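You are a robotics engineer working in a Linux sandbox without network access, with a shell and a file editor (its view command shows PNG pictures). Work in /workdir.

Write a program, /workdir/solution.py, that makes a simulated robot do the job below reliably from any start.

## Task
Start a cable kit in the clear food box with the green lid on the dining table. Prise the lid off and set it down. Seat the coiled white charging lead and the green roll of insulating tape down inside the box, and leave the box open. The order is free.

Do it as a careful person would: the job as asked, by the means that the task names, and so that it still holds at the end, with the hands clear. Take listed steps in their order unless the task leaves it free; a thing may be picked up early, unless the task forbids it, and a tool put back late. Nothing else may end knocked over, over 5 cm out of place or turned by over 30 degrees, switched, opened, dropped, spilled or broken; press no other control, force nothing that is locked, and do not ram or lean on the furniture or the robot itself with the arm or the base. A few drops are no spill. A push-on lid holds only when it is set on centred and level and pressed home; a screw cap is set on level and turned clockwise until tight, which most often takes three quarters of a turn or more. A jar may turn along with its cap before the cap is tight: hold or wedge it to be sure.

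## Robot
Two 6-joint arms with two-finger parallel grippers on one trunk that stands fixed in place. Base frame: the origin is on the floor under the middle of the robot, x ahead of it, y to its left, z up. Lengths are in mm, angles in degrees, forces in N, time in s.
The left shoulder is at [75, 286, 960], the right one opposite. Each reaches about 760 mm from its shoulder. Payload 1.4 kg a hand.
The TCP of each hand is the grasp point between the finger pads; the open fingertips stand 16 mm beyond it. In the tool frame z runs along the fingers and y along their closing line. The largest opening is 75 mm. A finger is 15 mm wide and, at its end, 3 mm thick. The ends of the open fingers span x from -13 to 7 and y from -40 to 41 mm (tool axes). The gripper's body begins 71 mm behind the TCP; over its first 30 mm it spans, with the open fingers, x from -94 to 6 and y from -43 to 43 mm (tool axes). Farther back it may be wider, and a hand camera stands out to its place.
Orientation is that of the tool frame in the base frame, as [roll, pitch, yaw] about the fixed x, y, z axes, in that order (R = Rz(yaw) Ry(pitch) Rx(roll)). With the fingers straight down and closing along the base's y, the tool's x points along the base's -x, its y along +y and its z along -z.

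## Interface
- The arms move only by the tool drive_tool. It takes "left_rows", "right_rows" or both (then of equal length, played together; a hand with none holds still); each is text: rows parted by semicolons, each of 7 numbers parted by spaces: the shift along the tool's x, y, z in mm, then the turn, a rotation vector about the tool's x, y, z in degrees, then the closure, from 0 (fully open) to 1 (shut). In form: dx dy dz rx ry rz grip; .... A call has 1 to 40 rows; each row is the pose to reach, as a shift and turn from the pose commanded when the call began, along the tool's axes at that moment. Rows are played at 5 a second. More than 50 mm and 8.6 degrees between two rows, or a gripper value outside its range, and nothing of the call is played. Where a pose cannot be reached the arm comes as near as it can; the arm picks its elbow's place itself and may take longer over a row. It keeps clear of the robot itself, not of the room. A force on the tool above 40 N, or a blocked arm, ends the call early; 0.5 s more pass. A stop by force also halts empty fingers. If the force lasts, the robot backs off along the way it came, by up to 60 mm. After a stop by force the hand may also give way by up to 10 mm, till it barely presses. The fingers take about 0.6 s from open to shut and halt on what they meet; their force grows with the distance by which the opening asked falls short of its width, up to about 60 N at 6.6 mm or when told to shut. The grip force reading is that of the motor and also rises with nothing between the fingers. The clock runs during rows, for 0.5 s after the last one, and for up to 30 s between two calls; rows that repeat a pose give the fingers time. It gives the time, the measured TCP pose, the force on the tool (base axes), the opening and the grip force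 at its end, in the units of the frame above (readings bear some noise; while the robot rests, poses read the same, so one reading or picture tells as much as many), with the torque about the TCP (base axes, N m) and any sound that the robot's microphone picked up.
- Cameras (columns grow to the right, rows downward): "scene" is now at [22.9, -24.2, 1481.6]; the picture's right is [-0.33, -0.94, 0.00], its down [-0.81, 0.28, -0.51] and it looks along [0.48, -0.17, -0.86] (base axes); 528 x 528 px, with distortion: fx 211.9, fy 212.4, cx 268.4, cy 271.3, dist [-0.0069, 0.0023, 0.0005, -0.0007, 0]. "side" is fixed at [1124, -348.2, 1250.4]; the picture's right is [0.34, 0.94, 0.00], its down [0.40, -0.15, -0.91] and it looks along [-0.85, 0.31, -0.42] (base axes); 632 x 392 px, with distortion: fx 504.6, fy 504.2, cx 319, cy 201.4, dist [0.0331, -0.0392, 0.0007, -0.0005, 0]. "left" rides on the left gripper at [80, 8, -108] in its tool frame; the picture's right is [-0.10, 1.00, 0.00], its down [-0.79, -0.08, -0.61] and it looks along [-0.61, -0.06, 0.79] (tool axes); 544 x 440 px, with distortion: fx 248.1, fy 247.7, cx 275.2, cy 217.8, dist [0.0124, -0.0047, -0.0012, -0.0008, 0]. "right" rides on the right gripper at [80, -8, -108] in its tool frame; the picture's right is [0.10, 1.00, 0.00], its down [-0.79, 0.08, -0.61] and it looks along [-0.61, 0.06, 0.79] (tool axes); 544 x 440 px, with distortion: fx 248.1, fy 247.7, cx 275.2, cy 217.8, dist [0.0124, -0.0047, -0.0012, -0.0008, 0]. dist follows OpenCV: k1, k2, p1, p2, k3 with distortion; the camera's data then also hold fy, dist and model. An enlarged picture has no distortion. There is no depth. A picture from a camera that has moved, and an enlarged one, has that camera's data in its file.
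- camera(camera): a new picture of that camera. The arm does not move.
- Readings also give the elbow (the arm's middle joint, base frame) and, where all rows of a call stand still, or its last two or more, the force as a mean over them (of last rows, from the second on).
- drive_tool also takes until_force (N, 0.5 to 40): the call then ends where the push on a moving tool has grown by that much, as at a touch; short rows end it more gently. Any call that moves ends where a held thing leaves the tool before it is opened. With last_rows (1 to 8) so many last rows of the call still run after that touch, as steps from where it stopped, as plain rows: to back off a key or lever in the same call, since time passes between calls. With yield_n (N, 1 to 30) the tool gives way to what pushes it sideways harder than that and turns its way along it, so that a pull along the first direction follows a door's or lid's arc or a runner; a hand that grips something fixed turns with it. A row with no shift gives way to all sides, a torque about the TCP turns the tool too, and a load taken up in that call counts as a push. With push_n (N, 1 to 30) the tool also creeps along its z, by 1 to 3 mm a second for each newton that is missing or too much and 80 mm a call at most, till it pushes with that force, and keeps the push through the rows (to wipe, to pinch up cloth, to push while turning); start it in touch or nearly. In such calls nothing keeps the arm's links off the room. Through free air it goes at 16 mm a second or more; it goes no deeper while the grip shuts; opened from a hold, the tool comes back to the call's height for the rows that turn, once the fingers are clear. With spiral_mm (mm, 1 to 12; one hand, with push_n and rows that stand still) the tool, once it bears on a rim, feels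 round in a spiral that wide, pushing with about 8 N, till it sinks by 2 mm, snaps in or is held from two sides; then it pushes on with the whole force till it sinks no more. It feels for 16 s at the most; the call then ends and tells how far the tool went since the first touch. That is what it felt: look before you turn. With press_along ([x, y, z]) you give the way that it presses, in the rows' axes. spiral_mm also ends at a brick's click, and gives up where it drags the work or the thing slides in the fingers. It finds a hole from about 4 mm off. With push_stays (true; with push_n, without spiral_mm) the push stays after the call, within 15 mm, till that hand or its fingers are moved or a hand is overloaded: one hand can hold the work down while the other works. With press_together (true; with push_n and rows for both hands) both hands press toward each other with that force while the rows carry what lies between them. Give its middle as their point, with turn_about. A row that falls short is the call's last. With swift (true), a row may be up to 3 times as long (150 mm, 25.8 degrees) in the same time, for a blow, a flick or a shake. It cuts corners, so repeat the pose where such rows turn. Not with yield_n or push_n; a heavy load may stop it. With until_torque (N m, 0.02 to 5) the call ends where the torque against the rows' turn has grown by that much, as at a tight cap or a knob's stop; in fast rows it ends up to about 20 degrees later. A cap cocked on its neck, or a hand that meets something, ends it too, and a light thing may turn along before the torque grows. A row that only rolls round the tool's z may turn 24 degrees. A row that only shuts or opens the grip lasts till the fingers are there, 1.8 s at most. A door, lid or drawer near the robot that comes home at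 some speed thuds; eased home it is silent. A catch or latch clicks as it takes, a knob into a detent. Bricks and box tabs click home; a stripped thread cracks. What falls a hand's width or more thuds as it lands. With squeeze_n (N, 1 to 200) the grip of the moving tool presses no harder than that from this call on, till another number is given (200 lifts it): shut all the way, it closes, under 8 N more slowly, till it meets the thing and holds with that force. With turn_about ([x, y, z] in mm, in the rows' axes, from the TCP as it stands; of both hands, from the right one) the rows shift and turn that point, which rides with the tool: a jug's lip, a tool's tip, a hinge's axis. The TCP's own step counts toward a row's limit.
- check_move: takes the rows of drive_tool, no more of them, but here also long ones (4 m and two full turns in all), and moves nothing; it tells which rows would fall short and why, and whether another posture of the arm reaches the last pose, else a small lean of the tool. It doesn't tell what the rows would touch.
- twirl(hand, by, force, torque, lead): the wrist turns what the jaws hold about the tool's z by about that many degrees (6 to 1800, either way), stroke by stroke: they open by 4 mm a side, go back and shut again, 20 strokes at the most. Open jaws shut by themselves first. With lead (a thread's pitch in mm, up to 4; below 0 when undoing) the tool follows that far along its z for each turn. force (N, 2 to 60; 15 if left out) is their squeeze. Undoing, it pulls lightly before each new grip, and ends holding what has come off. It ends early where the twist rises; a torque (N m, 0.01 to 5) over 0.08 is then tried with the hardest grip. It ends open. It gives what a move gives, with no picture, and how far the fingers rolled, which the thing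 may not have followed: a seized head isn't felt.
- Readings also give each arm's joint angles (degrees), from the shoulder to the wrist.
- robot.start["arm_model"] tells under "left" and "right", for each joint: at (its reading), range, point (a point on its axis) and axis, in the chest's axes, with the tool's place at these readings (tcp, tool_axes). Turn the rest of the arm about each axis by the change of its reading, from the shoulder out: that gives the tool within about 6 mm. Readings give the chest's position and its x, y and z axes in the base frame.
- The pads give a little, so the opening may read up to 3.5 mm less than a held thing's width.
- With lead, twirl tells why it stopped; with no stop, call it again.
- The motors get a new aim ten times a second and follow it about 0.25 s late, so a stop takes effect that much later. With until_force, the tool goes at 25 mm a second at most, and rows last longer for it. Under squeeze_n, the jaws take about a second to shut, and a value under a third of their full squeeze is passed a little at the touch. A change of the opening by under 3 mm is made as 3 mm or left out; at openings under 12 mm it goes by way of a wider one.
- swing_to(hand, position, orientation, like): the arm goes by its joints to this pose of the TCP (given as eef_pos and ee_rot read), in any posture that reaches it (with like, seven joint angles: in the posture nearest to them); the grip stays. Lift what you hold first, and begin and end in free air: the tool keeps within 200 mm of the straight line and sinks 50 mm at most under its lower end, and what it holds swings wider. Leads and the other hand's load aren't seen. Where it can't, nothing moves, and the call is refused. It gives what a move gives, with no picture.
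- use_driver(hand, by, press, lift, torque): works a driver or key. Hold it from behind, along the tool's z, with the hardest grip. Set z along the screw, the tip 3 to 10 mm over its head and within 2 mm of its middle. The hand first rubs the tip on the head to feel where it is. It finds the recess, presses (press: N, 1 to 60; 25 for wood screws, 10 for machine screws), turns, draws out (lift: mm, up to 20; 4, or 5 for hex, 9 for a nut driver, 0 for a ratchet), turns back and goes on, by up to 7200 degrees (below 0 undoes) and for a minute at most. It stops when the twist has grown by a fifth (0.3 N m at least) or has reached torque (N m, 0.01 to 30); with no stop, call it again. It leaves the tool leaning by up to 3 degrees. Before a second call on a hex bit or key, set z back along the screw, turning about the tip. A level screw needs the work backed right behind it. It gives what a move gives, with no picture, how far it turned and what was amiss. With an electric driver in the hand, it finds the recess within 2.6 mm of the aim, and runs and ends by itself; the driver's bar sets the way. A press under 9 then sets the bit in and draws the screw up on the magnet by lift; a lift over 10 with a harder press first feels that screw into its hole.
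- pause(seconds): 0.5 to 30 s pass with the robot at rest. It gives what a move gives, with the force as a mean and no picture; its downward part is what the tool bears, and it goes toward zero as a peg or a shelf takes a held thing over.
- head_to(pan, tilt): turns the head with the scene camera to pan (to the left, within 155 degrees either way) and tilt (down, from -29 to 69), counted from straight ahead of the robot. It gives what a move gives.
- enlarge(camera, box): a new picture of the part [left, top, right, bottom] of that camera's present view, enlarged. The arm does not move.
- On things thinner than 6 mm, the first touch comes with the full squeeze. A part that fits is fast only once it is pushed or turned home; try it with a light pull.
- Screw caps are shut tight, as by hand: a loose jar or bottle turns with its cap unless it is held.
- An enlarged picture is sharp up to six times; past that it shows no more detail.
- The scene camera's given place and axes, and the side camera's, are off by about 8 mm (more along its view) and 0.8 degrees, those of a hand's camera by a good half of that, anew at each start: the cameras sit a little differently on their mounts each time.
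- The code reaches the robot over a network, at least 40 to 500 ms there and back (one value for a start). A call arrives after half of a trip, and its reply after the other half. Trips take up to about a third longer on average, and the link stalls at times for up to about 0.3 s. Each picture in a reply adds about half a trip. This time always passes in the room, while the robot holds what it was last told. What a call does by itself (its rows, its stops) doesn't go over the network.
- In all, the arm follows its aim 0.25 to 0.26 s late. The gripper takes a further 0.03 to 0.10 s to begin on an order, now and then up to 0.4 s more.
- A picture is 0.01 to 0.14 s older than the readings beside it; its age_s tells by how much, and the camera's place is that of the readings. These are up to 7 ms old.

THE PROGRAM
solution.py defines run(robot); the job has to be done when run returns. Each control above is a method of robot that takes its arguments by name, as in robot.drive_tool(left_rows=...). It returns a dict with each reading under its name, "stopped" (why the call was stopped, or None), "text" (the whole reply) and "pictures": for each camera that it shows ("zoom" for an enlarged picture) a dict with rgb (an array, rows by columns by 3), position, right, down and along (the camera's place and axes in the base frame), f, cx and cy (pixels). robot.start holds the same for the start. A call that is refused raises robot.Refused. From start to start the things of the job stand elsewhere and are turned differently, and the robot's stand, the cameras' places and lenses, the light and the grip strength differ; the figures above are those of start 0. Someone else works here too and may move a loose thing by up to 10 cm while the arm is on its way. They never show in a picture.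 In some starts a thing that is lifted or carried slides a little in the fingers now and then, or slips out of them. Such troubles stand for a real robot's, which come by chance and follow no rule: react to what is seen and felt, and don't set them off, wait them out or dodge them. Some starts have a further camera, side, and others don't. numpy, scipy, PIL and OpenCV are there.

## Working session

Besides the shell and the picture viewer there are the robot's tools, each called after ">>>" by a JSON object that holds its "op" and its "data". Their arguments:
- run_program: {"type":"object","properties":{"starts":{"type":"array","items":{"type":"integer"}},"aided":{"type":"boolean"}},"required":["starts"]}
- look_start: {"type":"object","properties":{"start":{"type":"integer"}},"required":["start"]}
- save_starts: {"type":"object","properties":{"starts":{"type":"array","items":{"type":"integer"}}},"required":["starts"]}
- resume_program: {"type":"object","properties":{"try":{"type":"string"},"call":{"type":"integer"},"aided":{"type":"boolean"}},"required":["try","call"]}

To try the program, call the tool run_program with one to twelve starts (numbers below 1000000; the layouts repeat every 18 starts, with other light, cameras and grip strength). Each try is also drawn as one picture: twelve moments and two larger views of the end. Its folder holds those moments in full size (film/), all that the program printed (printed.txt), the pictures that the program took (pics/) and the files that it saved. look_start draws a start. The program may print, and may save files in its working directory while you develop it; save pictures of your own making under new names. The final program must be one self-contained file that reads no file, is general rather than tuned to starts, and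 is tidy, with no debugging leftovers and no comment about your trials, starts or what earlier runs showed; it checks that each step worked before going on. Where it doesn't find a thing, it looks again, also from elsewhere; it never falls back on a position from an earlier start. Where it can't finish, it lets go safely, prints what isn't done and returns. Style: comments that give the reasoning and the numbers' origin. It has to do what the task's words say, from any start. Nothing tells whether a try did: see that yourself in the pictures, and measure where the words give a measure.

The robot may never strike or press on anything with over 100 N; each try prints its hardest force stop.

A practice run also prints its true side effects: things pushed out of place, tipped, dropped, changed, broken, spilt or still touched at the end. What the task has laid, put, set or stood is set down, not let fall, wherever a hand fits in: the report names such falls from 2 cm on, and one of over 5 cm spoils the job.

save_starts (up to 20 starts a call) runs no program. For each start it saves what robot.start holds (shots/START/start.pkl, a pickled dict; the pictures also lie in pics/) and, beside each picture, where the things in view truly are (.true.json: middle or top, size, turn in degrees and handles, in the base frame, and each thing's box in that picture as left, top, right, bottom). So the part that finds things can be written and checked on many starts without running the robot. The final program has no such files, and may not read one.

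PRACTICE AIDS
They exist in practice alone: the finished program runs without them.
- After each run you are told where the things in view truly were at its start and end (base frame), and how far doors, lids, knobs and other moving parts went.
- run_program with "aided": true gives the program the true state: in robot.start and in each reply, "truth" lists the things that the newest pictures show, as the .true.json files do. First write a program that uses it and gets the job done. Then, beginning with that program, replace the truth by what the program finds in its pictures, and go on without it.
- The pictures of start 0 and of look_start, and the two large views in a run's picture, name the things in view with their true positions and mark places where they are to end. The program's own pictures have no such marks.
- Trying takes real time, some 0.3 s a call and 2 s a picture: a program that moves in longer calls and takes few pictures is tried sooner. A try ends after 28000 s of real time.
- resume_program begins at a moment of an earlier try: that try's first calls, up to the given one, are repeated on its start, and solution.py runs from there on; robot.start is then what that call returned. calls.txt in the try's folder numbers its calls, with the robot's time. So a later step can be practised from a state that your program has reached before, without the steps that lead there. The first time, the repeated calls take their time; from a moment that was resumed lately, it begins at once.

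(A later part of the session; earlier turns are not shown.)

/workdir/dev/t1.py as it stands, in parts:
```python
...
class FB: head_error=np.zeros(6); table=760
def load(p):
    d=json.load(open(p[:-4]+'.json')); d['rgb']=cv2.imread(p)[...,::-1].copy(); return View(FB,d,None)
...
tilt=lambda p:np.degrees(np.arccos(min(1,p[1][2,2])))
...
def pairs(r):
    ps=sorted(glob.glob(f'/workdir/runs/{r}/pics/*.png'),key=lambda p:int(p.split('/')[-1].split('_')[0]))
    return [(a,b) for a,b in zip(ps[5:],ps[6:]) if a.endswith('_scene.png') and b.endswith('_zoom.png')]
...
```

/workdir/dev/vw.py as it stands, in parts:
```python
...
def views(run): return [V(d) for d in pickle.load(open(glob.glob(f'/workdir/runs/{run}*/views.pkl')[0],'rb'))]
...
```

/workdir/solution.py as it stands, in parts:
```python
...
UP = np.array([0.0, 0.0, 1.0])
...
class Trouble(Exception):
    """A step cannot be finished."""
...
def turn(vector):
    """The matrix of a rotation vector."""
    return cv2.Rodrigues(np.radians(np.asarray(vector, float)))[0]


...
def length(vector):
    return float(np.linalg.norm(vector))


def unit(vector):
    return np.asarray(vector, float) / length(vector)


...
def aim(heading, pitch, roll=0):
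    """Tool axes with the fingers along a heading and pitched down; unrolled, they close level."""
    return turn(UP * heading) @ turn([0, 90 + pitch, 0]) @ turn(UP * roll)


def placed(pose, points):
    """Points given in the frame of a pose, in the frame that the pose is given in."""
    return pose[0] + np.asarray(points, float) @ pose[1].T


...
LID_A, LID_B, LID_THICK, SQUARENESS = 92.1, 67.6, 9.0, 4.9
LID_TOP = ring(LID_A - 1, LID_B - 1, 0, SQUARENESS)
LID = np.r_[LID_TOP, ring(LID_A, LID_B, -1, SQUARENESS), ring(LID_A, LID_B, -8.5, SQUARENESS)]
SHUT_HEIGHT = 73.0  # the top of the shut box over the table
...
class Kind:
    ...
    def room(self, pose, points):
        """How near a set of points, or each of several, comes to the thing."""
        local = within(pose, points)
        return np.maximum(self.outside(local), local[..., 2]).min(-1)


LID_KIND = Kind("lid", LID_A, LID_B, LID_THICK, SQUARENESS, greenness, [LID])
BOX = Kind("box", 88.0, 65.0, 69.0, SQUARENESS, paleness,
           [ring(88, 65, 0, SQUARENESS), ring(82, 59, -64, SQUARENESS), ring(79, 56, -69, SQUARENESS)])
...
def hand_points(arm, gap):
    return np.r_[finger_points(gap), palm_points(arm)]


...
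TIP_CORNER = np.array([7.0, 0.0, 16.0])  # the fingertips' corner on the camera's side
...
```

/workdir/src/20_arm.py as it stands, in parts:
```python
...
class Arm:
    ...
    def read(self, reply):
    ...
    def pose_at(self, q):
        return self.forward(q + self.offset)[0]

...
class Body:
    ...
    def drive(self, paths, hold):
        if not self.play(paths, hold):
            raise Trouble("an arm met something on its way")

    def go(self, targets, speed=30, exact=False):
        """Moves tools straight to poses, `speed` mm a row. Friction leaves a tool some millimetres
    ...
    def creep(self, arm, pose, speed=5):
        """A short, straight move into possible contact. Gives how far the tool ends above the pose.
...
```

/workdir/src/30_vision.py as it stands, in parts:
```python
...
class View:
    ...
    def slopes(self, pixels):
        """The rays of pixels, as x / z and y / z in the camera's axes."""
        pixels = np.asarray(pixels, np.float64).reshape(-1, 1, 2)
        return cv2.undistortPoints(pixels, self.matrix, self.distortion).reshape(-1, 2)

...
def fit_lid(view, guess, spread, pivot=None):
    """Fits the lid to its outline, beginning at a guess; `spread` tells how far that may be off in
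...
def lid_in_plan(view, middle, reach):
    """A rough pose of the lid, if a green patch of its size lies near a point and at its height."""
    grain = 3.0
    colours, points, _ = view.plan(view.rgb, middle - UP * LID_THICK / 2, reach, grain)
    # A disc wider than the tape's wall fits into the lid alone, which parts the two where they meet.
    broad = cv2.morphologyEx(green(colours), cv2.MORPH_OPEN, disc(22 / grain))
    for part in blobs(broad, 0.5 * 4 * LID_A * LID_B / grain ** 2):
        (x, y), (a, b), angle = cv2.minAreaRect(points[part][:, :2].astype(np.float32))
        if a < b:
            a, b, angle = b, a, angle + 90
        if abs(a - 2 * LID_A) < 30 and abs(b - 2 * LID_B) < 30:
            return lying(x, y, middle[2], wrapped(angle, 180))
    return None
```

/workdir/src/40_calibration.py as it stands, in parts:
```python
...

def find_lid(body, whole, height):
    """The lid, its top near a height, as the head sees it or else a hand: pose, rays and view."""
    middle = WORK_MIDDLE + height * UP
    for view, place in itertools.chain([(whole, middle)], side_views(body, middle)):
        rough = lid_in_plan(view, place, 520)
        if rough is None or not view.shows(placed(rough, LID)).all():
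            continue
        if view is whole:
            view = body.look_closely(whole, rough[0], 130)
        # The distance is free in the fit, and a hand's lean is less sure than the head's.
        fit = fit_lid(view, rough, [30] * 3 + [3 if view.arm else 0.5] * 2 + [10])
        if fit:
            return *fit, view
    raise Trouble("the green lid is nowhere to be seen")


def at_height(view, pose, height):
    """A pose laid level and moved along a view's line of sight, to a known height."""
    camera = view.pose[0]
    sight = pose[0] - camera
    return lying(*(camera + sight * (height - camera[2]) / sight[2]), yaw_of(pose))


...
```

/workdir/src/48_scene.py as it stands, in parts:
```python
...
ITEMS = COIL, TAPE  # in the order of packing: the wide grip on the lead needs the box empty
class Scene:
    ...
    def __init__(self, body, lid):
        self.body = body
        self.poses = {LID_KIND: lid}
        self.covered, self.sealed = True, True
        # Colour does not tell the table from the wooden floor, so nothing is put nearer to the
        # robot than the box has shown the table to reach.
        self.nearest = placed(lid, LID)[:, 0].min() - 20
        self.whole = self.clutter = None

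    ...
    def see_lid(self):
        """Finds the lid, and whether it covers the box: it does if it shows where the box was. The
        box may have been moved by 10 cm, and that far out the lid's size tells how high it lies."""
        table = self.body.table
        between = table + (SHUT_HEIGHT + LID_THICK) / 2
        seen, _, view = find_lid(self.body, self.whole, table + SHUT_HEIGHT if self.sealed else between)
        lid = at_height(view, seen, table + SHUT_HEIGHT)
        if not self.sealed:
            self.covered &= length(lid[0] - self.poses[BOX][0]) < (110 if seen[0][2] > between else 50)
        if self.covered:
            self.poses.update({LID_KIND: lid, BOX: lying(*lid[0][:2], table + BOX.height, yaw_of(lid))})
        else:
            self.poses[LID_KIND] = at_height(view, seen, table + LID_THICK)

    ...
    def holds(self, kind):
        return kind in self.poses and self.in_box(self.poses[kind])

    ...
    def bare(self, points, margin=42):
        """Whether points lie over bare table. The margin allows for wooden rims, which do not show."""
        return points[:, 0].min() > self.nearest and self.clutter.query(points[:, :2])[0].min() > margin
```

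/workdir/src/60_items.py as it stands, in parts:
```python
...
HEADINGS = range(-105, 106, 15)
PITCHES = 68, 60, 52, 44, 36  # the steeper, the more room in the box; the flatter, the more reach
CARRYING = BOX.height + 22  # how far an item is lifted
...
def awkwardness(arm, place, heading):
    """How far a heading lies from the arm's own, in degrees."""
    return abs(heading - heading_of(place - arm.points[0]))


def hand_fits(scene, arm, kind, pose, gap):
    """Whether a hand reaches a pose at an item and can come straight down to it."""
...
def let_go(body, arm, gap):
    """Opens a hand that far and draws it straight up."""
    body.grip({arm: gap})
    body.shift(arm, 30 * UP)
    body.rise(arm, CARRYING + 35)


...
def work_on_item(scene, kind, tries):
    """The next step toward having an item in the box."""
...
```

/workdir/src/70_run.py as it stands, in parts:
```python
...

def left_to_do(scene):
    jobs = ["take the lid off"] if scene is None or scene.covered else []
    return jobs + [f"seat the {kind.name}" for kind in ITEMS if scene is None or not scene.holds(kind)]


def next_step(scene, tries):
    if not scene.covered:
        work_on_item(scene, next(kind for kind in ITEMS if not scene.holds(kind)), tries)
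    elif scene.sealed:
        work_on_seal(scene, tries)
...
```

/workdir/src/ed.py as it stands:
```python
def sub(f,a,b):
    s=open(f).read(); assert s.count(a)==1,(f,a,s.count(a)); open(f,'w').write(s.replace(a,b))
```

```bash
cd /workdir/src; python3 - <<'E'
from ed import sub
sub('30_vision.py',"if abs(a - 2 * LID_A) < 30 and abs(b - 2 * LID_B) < 30:","if abs(a - 2 * LID_A) < 50 and abs(b - 2 * LID_B) < 50:  # a slope changes them by that much")
f='40_calibration.py'
sub(f,'''def find_lid(body, whole, height):
    """The lid, its top near a height, as the head sees it or else a hand: pose, rays and view."""
''','''def slopes(lid):
    """Whether the lid slopes by more than the 4 degrees that it can have on the box's rim."""
    return lid[1][2, 2] < np.cos(np.radians(8))


def find_lid(body, whole, height, loose=False):
    """The lid, its top near a height, as the head sees it or else a hand: pose, rays and view.
    A loose lid may have slipped out of a hand, and is also tried with each of its sides raised."""
''')
sub(f,'''        if fit:
            return *fit, view
''','''        for spin in ([25, 0, 0], [-25, 0, 0], [0, 25, 0], [0, -25, 0]) if loose else ():
            raised = fit_lid(view, (rough[0], rough[1] @ turn(spin)), [30] * 3 + [10] * 3)
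            if raised and slopes(raised[0]) and (not fit or len(raised[1]) > 1.15 * len(fit[1])):
                fit = raised
        if fit:
            return *fit, view
''')
f='48_scene.py'
sub(f,"        self.covered, self.sealed = True, True\n","        self.covered, self.sealed, self.leaning = True, True, False\n")
sub(f,'''        seen, _, view = find_lid(self.body, self.whole, table + SHUT_HEIGHT if self.sealed else between)
        lid = at_height(view, seen, table + SHUT_HEIGHT)
        if not self.sealed:
            self.covered &= length(lid[0] - self.poses[BOX][0]) < (110 if seen[0][2] > between else 50)
        if self.covered:
''','''        height = table + SHUT_HEIGHT if self.sealed else between
        seen, _, view = find_lid(self.body, self.whole, height, loose=not self.sealed)
        lid = at_height(view, seen, table + SHUT_HEIGHT)
        if not self.sealed:
            self.leaning = sloping(seen) and placed(seen, LID)[:, 2].min() < table + 30
            self.covered &= length(lid[0] - self.poses[BOX][0]) < (110 if seen[0][2] > between else 50)
        if self.leaning:
            self.covered, self.poses[LID_KIND] = False, seen
        elif self.covered:
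''')
sub('40_calibration.py',"def slopes(lid)","def sloping(lid)")
sub('40_calibration.py',"and slopes(raised[0])","and sloping(raised[0])")
sub('20_arm.py','"an arm met something on its way"','"an arm was stopped on its way"')
open('60_items.py','a').write('''''')
f='70_run.py'
sub(f,'''def left_to_do(scene):
    jobs = ["take the lid off"] if scene is None or scene.covered else []
    return jobs + [f"seat the {kind.name}" for kind in ITEMS if scene is None or not scene.holds(kind)]


def next_step(scene, tries):
    if not scene.covered:
        work_on_item(scene, next(kind for kind in ITEMS if not scene.holds(kind)), tries)
''','''def flatten_lid(scene):
    """Draws a leaning lid away by its low edge, with shut fingertips, till it lies on the table."""
    body, lid = scene.body, scene.poses[LID_KIND]
    outline = placed(lid, LID_TOP)
    low_edge = outline[outline[:, 2] < outline[:, 2].min() + 5].mean(0)
    touch = low_edge + 18 * unit(lid[0] - low_edge)  # just inside the lid's raised border
    shift = 60 * unit(lid[1][:, 2] * [1, 1, 0])  # its shadow grows by 20 mm as it sinks; the rest is room
    if not scene.bare(outline + shift, 10):
        raise Trouble("there is no room to lay the lid flat")

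    def cost(way):
        arm, heading, pitch = way
        return length(touch - arm.points[0]) / 4 + awkwardness(arm, touch, heading) - pitch

    for arm, heading, pitch in sorted(itertools.product(body.arms, HEADINGS, PITCHES), key=cost):
        axes = aim(heading, pitch)
        place = touch - axes @ TIP_CORNER
        if (LID_KIND.room(lid, placed((place, axes), hand_points(arm, 0))) > -3
                and all(hand_fits(scene, arm, LID_KIND, (p, axes), 0) for p in (place, place + shift))):
            break
    else:
        raise Trouble("the leaning lid is out of reach")
    arm.gap_command = 0
    body.go({arm: (place + CARRYING * UP, axes)}, 40)
    sinking = (touch[2] - body.table - LID_THICK) * UP
    try:
        for pose in ((place + 15 * UP, axes), (place - sinking - 3 * UP, axes)):
            body.creep(arm, pose, 8)
        bearing, axes = arm.pose_at(arm.command)  # the command's lead keeps the fingers down
        body.go({arm: (bearing + shift - sinking, axes)}, 6)
    finally:
        let_go(body, arm, 0)


def left_to_do(scene):
    jobs = ["take the lid off"] if scene is None or scene.covered else []
    jobs += ["lay the lid flat"] if scene and scene.leaning else []
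    return jobs + [f"seat the {kind.name}" for kind in ITEMS if scene is None or not scene.holds(kind)]


def next_step(scene, tries):
    waiting = [kind for kind in ITEMS if not scene.holds(kind)]
    if scene.leaning and (tries["flatten"] < 3 or not waiting):  # then the packing gets its turn
        tries["flatten"] += 1
        flatten_lid(scene)
    elif not scene.covered:
        work_on_item(scene, waiting[0], tries)
''')
E
./b.sh; awk 'length>108' ../solution.py; cat ../dev/off.py; cd ..; cat > dev/t2.py <<'E'
exec(open('/workdir/dev/t1.py').read().split("if __name__")[0])
class B(FB):
    arms=[]
    def look_closely(s,*a): return s.zoom
def side_views(*a): return []
for r in sys.argv[1:]:
  for run in sorted(glob.glob(f'/workdir/runs/{r}*')):
    run=run.split('/')[-1]; o=[]
    P=pairs(run)[2:]; P=P[:1]+P[-3:-2]+P[-1:] if len(P)>3 else P
    for a,b in P:
        body=B(); body.zoom=load(b)
        try: p,rays,_=find_lid(body,load(a),801,True); o.append(f"{b.split('/')[-1][:3]} t{tilt(p):.0f} low{placed(p,LID)[:,2].min():.0f}"+(' SLOPING' if sloping(p) else ''))
        except Trouble: o.append(b.split('/')[-1][:3]+' NONE')
    print(run[4:],' | '.join(o),flush=True)
E
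(timeout 500 python3 dev/t2.py 076 077 > /tmp/a.txt 2>&1 &) ; timeout 500 python3 dev/t2.py 078 079 > /tmp/b.txt 2>&1; cat /tmp/a.txt /tmp/b.txt; python3 - <<'E'
exec(open('/workdir/dev/vw.py').read())
for r in ('074_start4','074_start5'): print(r,[(v.n,v.tag) for v in views(r) if 70<v.n<170 and not v.arm and not v.box][:8])
E
```

```text
import glob,pickle,sys,json
for f in sorted(glob.glob('/workdir/src/[1-8]*.py')): exec(compile(open(f).read(),f,'exec'))
np.set_printoptions(precision=1,suppress=True,linewidth=170)
def start(n): return pickle.load(open(f'/workdir/shots/{n}/start.pkl','rb'))
def body_of(n):
    class R: pass
    R.start=start(n); return Body(R)
Traceback (most recent call last):
  File "/workdir/dev/t2.py", line 1, in <module>
    exec(open('/workdir/dev/t1.py').read().split("if __name__")[0])
    ~~~~^^^^^^^^^^^^^^^^^^^^^^^^^^^^^^^^^^^^^^^^^^^^^^^^^^^^^^^^^^^
  File "<string>", line 1
    exec(open('/workdir/dev/r11.py').read().split("
                                                  ^
SyntaxError: unterminated string literal (detected at line 1)
Traceback (most recent call last):
  File "/workdir/dev/t2.py", line 1, in <module>
    exec(open('/workdir/dev/t1.py').read().split("if __name__")[0])
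    ~~~~^^^^^^^^^^^^^^^^^^^^^^^^^^^^^^^^^^^^^^^^^^^^^^^^^^^^^^^^^^^
  File "<string>", line 1
    exec(open('/workdir/dev/r11.py').read().split("
                                                  ^
SyntaxError: unterminated string literal (detected at line 1)
074_start4 [(77, 'go'), (84, 'survey'), (116, 'go'), (124, 'survey'), (154, 'survey')]
074_start5 [(91, 'survey'), (124, 'survey'), (144, 'box_stays'), (148, 'go'), (156, 'survey')]
```

```bash
cd /workdir; ls; ls src dev; cat dev/t1.py; cat dev/t2.py; wc -l src/*.py
```

```text
__pycache__
dev
mont.py
pics
runs
shots
solution.py
solution_30of30.py
src
src_bak_1445
src_bak_1740
src_bak_2145
start0
summ.py
dev:
50_prise_old.txt
an1.py
an2.py
an3.py
build.sh
c1.py
c2.py
c3.py
c4.py
cal.py
e1.py
e10.py
e2.py
e3.py
e4.py
e5.py
e6.py
e7.py
e8.py
e9.py
ends.py
fing.py
fitscale.py
fitshape.py
g1.py
g2.py
g3.py
h1.py
kin.py
kin2.py
l1.py
l2.py
l3.py
l4.py
l5.py
l6.py
lay.py
leads.pkl
lib.py
moved.py
off.py
p1.py
p2.py
probe_lift.py
q1.py
q2.py
q3.py
q4.py
q5.py
q6.py
r1.py
r10.py
r11.py
r12.py
r13.py
r14.py
r15.py
r2.py
r3.py
r4.py
r5.py
r6.py
r7.py
r8.py
r9.py
reach.py
rect.py
s1.py
s2.py
s3.py
s4.py
s5.py
s6.py
sh.py
sheet.py
stiff.py
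t1.py
t2.py
tips.py
vis.py
vw.py
w1.py

src:
10_geometry.py
20_arm.py
30_vision.py
35_things.py
40_calibration.py
45_room.py
48_scene.py
50_prise.py
55_lid.py
60_items.py
70_run.py
90_debug.py
b.sh
ed.py
x1.py
x10.py
x11.py
x12.py
x13.py
x14.py
x15.py
x2.py
x20.py
x21.py
x22.py
x23.py
x24.py
x25.py
x26.py
x27.py
x28.py
x29.py
x3.py
x30.py
x31.py
x32.py
x33.py
x4.py
x40.py
x41.py
x42.py
x43.py
x5.py
x6.py
x7.py
x8.py
x9.py
exec(open('/workdir/dev/r11.py').read().split("if __name__")[0])
import glob,json
class FB: head_error=np.zeros(6); table=760
def load(p):
    d=json.load(open(p[:-4]+'.json')); d['rgb']=cv2.imread(p)[...,::-1].copy(); return View(FB,d,None)
def rough_of(view,middle,reach=520):
    grain=3.0
    colours,points,_=view.plan(view.rgb,middle-UP*LID_THICK/2,reach,grain)
    broad=cv2.morphologyEx(green(colours),cv2.MORPH_OPEN,disc(22/grain))
    for part in blobs(broad,0.4*4*LID_A*LID_B/grain**2):
        (x,y),(a,b),angle=cv2.minAreaRect(points[part][:,:2].astype(np.float32))
        if a<b: a,b,angle=b,a,angle+90
        return lying(x,y,middle[2],wrapped(angle,180)),a,b
tilt=lambda p:np.degrees(np.arccos(min(1,p[1][2,2])))
def test(name,whole,zoom,truth=None):
    r=rough_of(whole,WORK_MIDDLE+801*UP)
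    if not r: return print(name,'no rough')
    rough,a,b=r; t0=time.time(); o=[]
    n=len(green_border(zoom,placed(rough,LID)))
    f=fit_lid(zoom,rough,[30]*3+[.5,.5,10]); o.append(f'{len(f[1])/n:.2f}' if f else '-')
    best=None
    for spin in ([25,0,0],[-25,0,0],[0,25,0],[0,-25,0]):
        f=fit_lid(zoom,chain(rough,(np.zeros(3),turn(spin))),[30]*3+[10]*3)
        o.append(f'{len(f[1])/n:.2f} t{tilt(f[0]):.0f}>{heading_of(f[0][1][:,2]):.0f} low{placed(f[0],LID)[:,2].min():.0f}' if f else '-')
        if f and (not best or len(f[1])>len(best[1])): best=f
    print(name,f'{a:.0f}x{b:.0f} y{yaw_of(rough):.0f}',' | '.join(o),best and best[0][0].round(),truth or '',f'{time.time()-t0:.1f}s')
def pairs(r):
    ps=sorted(glob.glob(f'/workdir/runs/{r}/pics/*.png'),key=lambda p:int(p.split('/')[-1].split('_')[0]))
    return [(a,b) for a,b in zip(ps[5:],ps[6:]) if a.endswith('_scene.png') and b.endswith('_zoom.png')]
if __name__=='__main__':
  for r in sys.argv[1:]:
    for a,b in pairs(r)[2:]: test(r+' '+b.split('/')[-1][:3],load(a),load(b))
exec(open('/workdir/dev/t1.py').read().split("if __name__")[0])
class B(FB):
    arms=[]
    def look_closely(s,*a): return s.zoom
def side_views(*a): return []
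for r in sys.argv[1:]:
  for run in sorted(glob.glob(f'/workdir/runs/{r}*')):
    run=run.split('/')[-1]; o=[]
    P=pairs(run)[2:]; P=P[:1]+P[-3:-2]+P[-1:] if len(P)>3 else P
    for a,b in P:
        body=B(); body.zoom=load(b)
        try: p,rays,_=find_lid(body,load(a),801,True); o.append(f"{b.split('/')[-1][:3]} t{tilt(p):.0f} low{placed(p,LID)[:,2].min():.0f}"+(' SLOPING' if sloping(p) else ''))
        except Trouble: o.append(b.split('/')[-1][:3]+' NONE')
    print(run[4:],' | '.join(o),flush=True)
   107 src/10_geometry.py
   241 src/20_arm.py
   197 src/30_vision.py
   135 src/35_things.py
   171 src/40_calibration.py
    40 src/45_room.py
   119 src/48_scene.py
   128 src/50_prise.py
   129 src/55_lid.py
   335 src/60_items.py
   112 src/70_run.py
    86 src/90_debug.py
     2 src/ed.py
    12 src/x1.py
    24 src/x10.py
    13 src/x11.py
    14 src/x12.py
    15 src/x13.py
    23 src/x14.py
    22 src/x15.py
    41 src/x2.py
    33 src/x20.py
    38 src/x21.py
    19 src/x22.py
     5 src/x23.py
    15 src/x24.py
    27 src/x25.py
    24 src/x26.py
    27 src/x27.py
    14 src/x28.py
    15 src/x29.py
    28 src/x3.py
    15 src/x30.py
    12 src/x31.py
    53 src/x32.py
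    15 src/x33.py
    41 src/x4.py
    24 src/x40.py
    56 src/x41.py
    40 src/x42.py
    73 src/x43.py
    24 src/x5.py
    12 src/x6.py
    31 src/x7.py
    18 src/x8.py
    19 src/x9.py
  2644 total
```

```bash
cd /workdir; cat src/70_run.py; cat src/55_lid.py
```

```text
# ---------------------------------------------------------------- the job

MOST_STEPS = 24  # five steps do it if all goes well
MOST_REPEATS = 6  # of one and the same trouble


def work_on_seal(scene, tries):
    """Prises the lid, or first slides away what lies in the spreader's way."""
    body, lid = scene.body, scene.poses[LID_KIND]
    items = scene.others(BOX, LID_KIND)
    ways = spreading_ways(body, lid)
    if not ways:
        raise Trouble("the box is out of reach")
    # A way that has failed gives place to the next, and the flatter slant is the surer one.
    cramped = {way: room_for(points, items) < 10 for way, points in ways.items()}
    way = min(ways, key=lambda way: 3 * tries[way] + SLANTS.index(way[1]) + 2 * cramped[way])
    for kind, pose in items.items():
        if kind.room(pose, ways[way]) < 10:
            return move_aside(scene, kind, lambda pose: kind.room(pose, ways[way]) > 15)
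    tries[way] += 1
    popped = prise(body, lid, *way)
    # After every third silent go, a lift shows whether the seal has given all the same.
    scene.sealed = not popped and sum(tries[way] for way in ways) % 3 > 0
    if not popped:
        raise Trouble("the lid's seal has not given")


def work_on_lid(scene, tries):
    """Takes the lid off. The fingers may wedge a loose lid once; if it sticks twice, the seal holds."""
    arm, *way = pinching_way(scene, tries)
    tries[arm] += 1
    try:
        take_lid_off(scene, arm, *way)
    except Stuck:
        tries["stuck"] += 1
        scene.sealed = tries["stuck"] % 2 == 0
        raise


def flatten_lid(scene):
    """Draws a leaning lid away by its low edge, with shut fingertips, till it lies on the table."""
    body, lid = scene.body, scene.poses[LID_KIND]
    outline = placed(lid, LID_TOP)
    low_edge = outline[outline[:, 2] < outline[:, 2].min() + 5].mean(0)
    touch = low_edge + 18 * unit(lid[0] - low_edge)  # just inside the lid's raised border
    shift = 60 * unit(lid[1][:, 2] * [1, 1, 0])  # its shadow grows by 20 mm as it sinks; the rest is room
    if not scene.bare(outline + shift, 10):
        raise Trouble("there is no room to lay the lid flat")

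    def cost(way):
        arm, heading, pitch = way
        return length(touch - arm.points[0]) / 4 + awkwardness(arm, touch, heading) - pitch

    for arm, heading, pitch in sorted(itertools.product(body.arms, HEADINGS, PITCHES), key=cost):
        axes = aim(heading, pitch)
        place = touch - axes @ TIP_CORNER
        if (LID_KIND.room(lid, placed((place, axes), hand_points(arm, 0))) > -3
                and all(hand_fits(scene, arm, LID_KIND, (p, axes), 0) for p in (place, place + shift))):
            break
    else:
        raise Trouble("the leaning lid is out of reach")
    arm.gap_command = 0
    body.go({arm: (place + CARRYING * UP, axes)}, 40)
    sinking = (touch[2] - body.table - LID_THICK) * UP
    try:
        for pose in ((place + 15 * UP, axes), (place - sinking - 3 * UP, axes)):
            body.creep(arm, pose, 8)
        bearing, axes = arm.pose_at(arm.command)  # the command's lead keeps the fingers down
        body.go({arm: (bearing + shift - sinking, axes)}, 6)
    finally:
        let_go(body, arm, 0)


def left_to_do(scene):
    jobs = ["take the lid off"] if scene is None or scene.covered else []
    jobs += ["lay the lid flat"] if scene and scene.leaning else []
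    return jobs + [f"seat the {kind.name}" for kind in ITEMS if scene is None or not scene.holds(kind)]


def next_step(scene, tries):
    waiting = [kind for kind in ITEMS if not scene.holds(kind)]
    if scene.leaning and (tries["flatten"] < 3 or not waiting):  # then the packing gets its turn
        tries["flatten"] += 1
        flatten_lid(scene)
    elif not scene.covered:
        work_on_item(scene, waiting[0], tries)
    elif scene.sealed:
        work_on_seal(scene, tries)
    else:
        work_on_lid(scene, tries)


def run(robot):
    body, scene = Body(robot), None
    tries, troubles = collections.Counter(), collections.Counter()
    for step in itertools.count():
        giving_up = step == MOST_STEPS or MOST_REPEATS in troubles.values()
        try:
            scene = scene or Scene(body, calibrate(body))
            # Every step ends with the hands empty. They draw back, and a new look checks the step.
            scene.survey()
            if not left_to_do(scene):
                print("The lid is off, and the lead and the tape lie in the open box.")
                return
            if not giving_up:
                next_step(scene, tries)
        except Trouble as trouble:
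            print(f"Trouble: {trouble}.")
            troubles[str(trouble)] += 1
        if giving_up:
            print("Not done:", ", ".join(left_to_do(scene)) or "the last check")
            return
# ---------------------------------------------------------------- moving the lid

# The loose lid is pinched where it stands out over the wall, with the hand nearly level. Pinched in
# its seat, it could jam the box between the lower fingertip and its far skirt. So the hand stands
# higher: the lower finger, as it shuts, scoops the edge up and is over the rim when it grips.
SCOOP = 12.0  # the skirt reaches 5 mm down the wall and the fingertip is 3 thick; 4 are to spare
PINCH_GAP = 26.0 + 2 * SCOOP
PINCH_PITCH = 5.0  # the slope of the scooped lid
LID_LIFT = 55.0  # the far edge hangs about 15 mm low, and has to pass the rim even if the arm sags
LAYING_PITCH = 15.0  # keeps the hand's rail off the table while the lid's far edge is on it


def pinch_pose(arm, lid, heading, out=0, up=0):
    """The pose with the lid's edge between the fingers. The tips go 3 mm beyond the wall: the box
    yields, and so the lower finger is surely as far under the skirt as it can be."""
    frame, _, half = facing(lid)
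    axes = aim(-heading * arm.sign, PINCH_PITCH, -90 * arm.sign)
    along = -half * np.cos(np.radians(heading))  # so that the fingers point at the lid's middle
    tip = np.array([along, arm.sign * (half - SKIRT - 3 + out), up - LID_THICK / 2])
    return chain(frame, (tip - axes @ [0, 0, 16], axes))


def laying_pose(arm, held, place, heading, table):
    """The pose that has the held lid's middle over a place and its far edge on the table."""
    axes = aim(heading, LAYING_PITCH, -90 * arm.sign)
    lid = chain((np.zeros(3), axes), held)
    return np.r_[place[:2] - lid[0][:2], table - placed(lid, LID)[:, 2].min()], axes


def laying_place(scene, arm, held):
    """The nearest bare place for the lid and the heading for the hand, with a cost; or None."""
    body, box, things = scene.body, scene.poses[BOX], scene.others(BOX, LID_KIND)
    places = []
    for ahead, aside, heading in itertools.product(range(-20, 241, 20), range(0, 381, 20), (80, 60, 40)):
        place = box[0] + [ahead, aside * arm.sign, 0]
        places.append((np.hypot(ahead, aside) + (80 - heading), place, -heading * arm.sign))
    hand = hand_points(arm, 36)
    for cost, place, heading in sorted(places, key=lambda place: place[0]):
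        pose = laying_pose(arm, held, place, heading, body.table)
        outline = placed(chain(pose, held), LID[::3]) * [1, 1, 0] + UP * body.table
        flat = lying(*place[:2], 0, yaw_of(chain(pose, held)))
        if any(LID_KIND.outside(within(flat, thing[0])) < 0 for thing in things.values()):
            continue
        back = pose[0] - 30 * level(heading) - 16 * UP, pose[1]
        if (room_for(outline, {BOX: box}) > 25 and room_for(outline, things) > 35
                and room_for(np.r_[placed(pose, hand), placed(back, hand)], {BOX: box, **things}) > 12
                and scene.bare(placed(flat, np.r_[LID_TOP, LID_TOP / 3]))
                and arm.reaches(pose) and arm.reaches(back)):
            return cost, place, heading
    return None


def held_lid(body, arm, expected):
    """The lid's pose in the hand, as its camera sees it; in doubt, the pose last seen."""
    if arm.gap < 3:
        raise Trouble("the lid is not in the hand")
    fit = fit_lid(body.look(arm), chain(arm.pose, expected), [4] * 3 + [6] * 3, arm.pose[0])
    return (within(arm.pose, fit[0][0]), arm.pose[1].T @ fit[0][1]) if fit else expected


def lay_lid(body, arm, held, place, heading):
    """Carries the lid level to a place and lays it down, its far edge first."""
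    pose = laying_pose(arm, held, place, heading, body.table)
    axes = aim(heading, PINCH_PITCH, -90 * arm.sign)
    height = BOX.height + 3 * STICKING - placed(chain((np.zeros(3), axes), held), LID)[:, 2].min()
    if arm.pose[0][2] < body.table + height - STICKING:
        body.rise(arm, height, 8)
    body.go({arm: (np.r_[pose[0][:2], body.table + height], axes)}, 15)
    body.go({arm: (pose[0] + 20 * UP, pose[1])}, 12)
    held = held_lid(body, arm, held)
    pose = laying_pose(arm, held, place, heading, body.table - 1)
    body.creep(arm, pose, 4)
    # The near edge sinks with the lower finger, till that is just over the table.
    spare = placed(pose, hand_points(arm, 36))[:, 2].min() - body.table - 4
    for gap in (18, 27, 36):
        arm.gap_command = gap
        body.creep(arm, (pose[0] - UP * spare * (gap - 9) / 27, pose[1]), 3)
    body.shift(arm, -25 * level(heading))


def pinching_way(scene, tries):
    """The arm and heading for the pinch, the lid's pose in that hand, and where to lay the lid.
    The arms take turns after a failure: a lid that lies askew stands out on one side at least."""
    lid, things = scene.poses[LID_KIND], scene.others(BOX, LID_KIND)
    stations, plans = ((30, SCOOP), (0, SCOOP), (0, LID_LIFT)), []
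    for arm in scene.body.arms:
        heading = next((h for h in (90, 86, 82, 78, 74) if all(
            arm.reaches(pinch_pose(arm, lid, h, *at)) for at in stations)), None)
        if heading:
            # The lid lines up with the pads.
            flat = pinch_pose(arm, lid, heading)[0], aim(-heading * arm.sign, 0, -90 * arm.sign)
            held = within(flat, lid[0]), flat[1].T @ lid[1]
            laying = laying_place(scene, arm, held)
            hand = placed(pinch_pose(arm, lid, heading, 15, SCOOP), hand_points(arm, PINCH_GAP))
            room = room_for(hand, things)
            if laying:
                cost = laying[0] + 10 * (90 - heading) - 10 * min(room, 15) + 300 * tries[arm]
                plans.append((cost, arm, heading, held, laying[1:]))
    if not plans:
        raise Trouble("there is no room for the lid")
    return min(plans, key=lambda plan: plan[0])[1:]


def take_lid_off(scene, arm, heading, held, laying):
    body, lid = scene.body, scene.poses[LID_KIND]
    arm.gap_command = PINCH_GAP
    body.go({arm: pinch_pose(arm, lid, heading, 50, 60)})
    for out, up, speed in ((30, 25, 15), (14, SCOOP, 15), (0, SCOOP, 4)):
        lid = lid_from_hand(body, arm, lid)
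        body.go({arm: pinch_pose(arm, lid, heading, out, up)}, speed, exact=True)
    body.grip({arm: 0})
    pinch, lifted = arm.pose, pinch_pose(arm, lid, heading, 2, LID_LIFT)
    try:
        if arm.gap >= 3:
            body.go({arm: lifted}, 6)
        held = held_lid(body, arm, held)
        if not scene.box_stays():
            raise Stuck("the box comes along with the lid")
        lay_lid(body, arm, held, *laying)
    except Trouble:
        if arm.gap >= 3 and arm.gap_command == 0:  # still in the hand: back to where it was
            body.rise(arm, SHUT_HEIGHT + LID_LIFT, 8)
            body.go({arm: lifted}, 8)
            body.creep(arm, pinch)
        body.grip({arm: max(arm.gap_command, PINCH_GAP)})
        body.shift(arm, -30 * level(heading_of(arm.pose[1][:, 2])))
        raise
```

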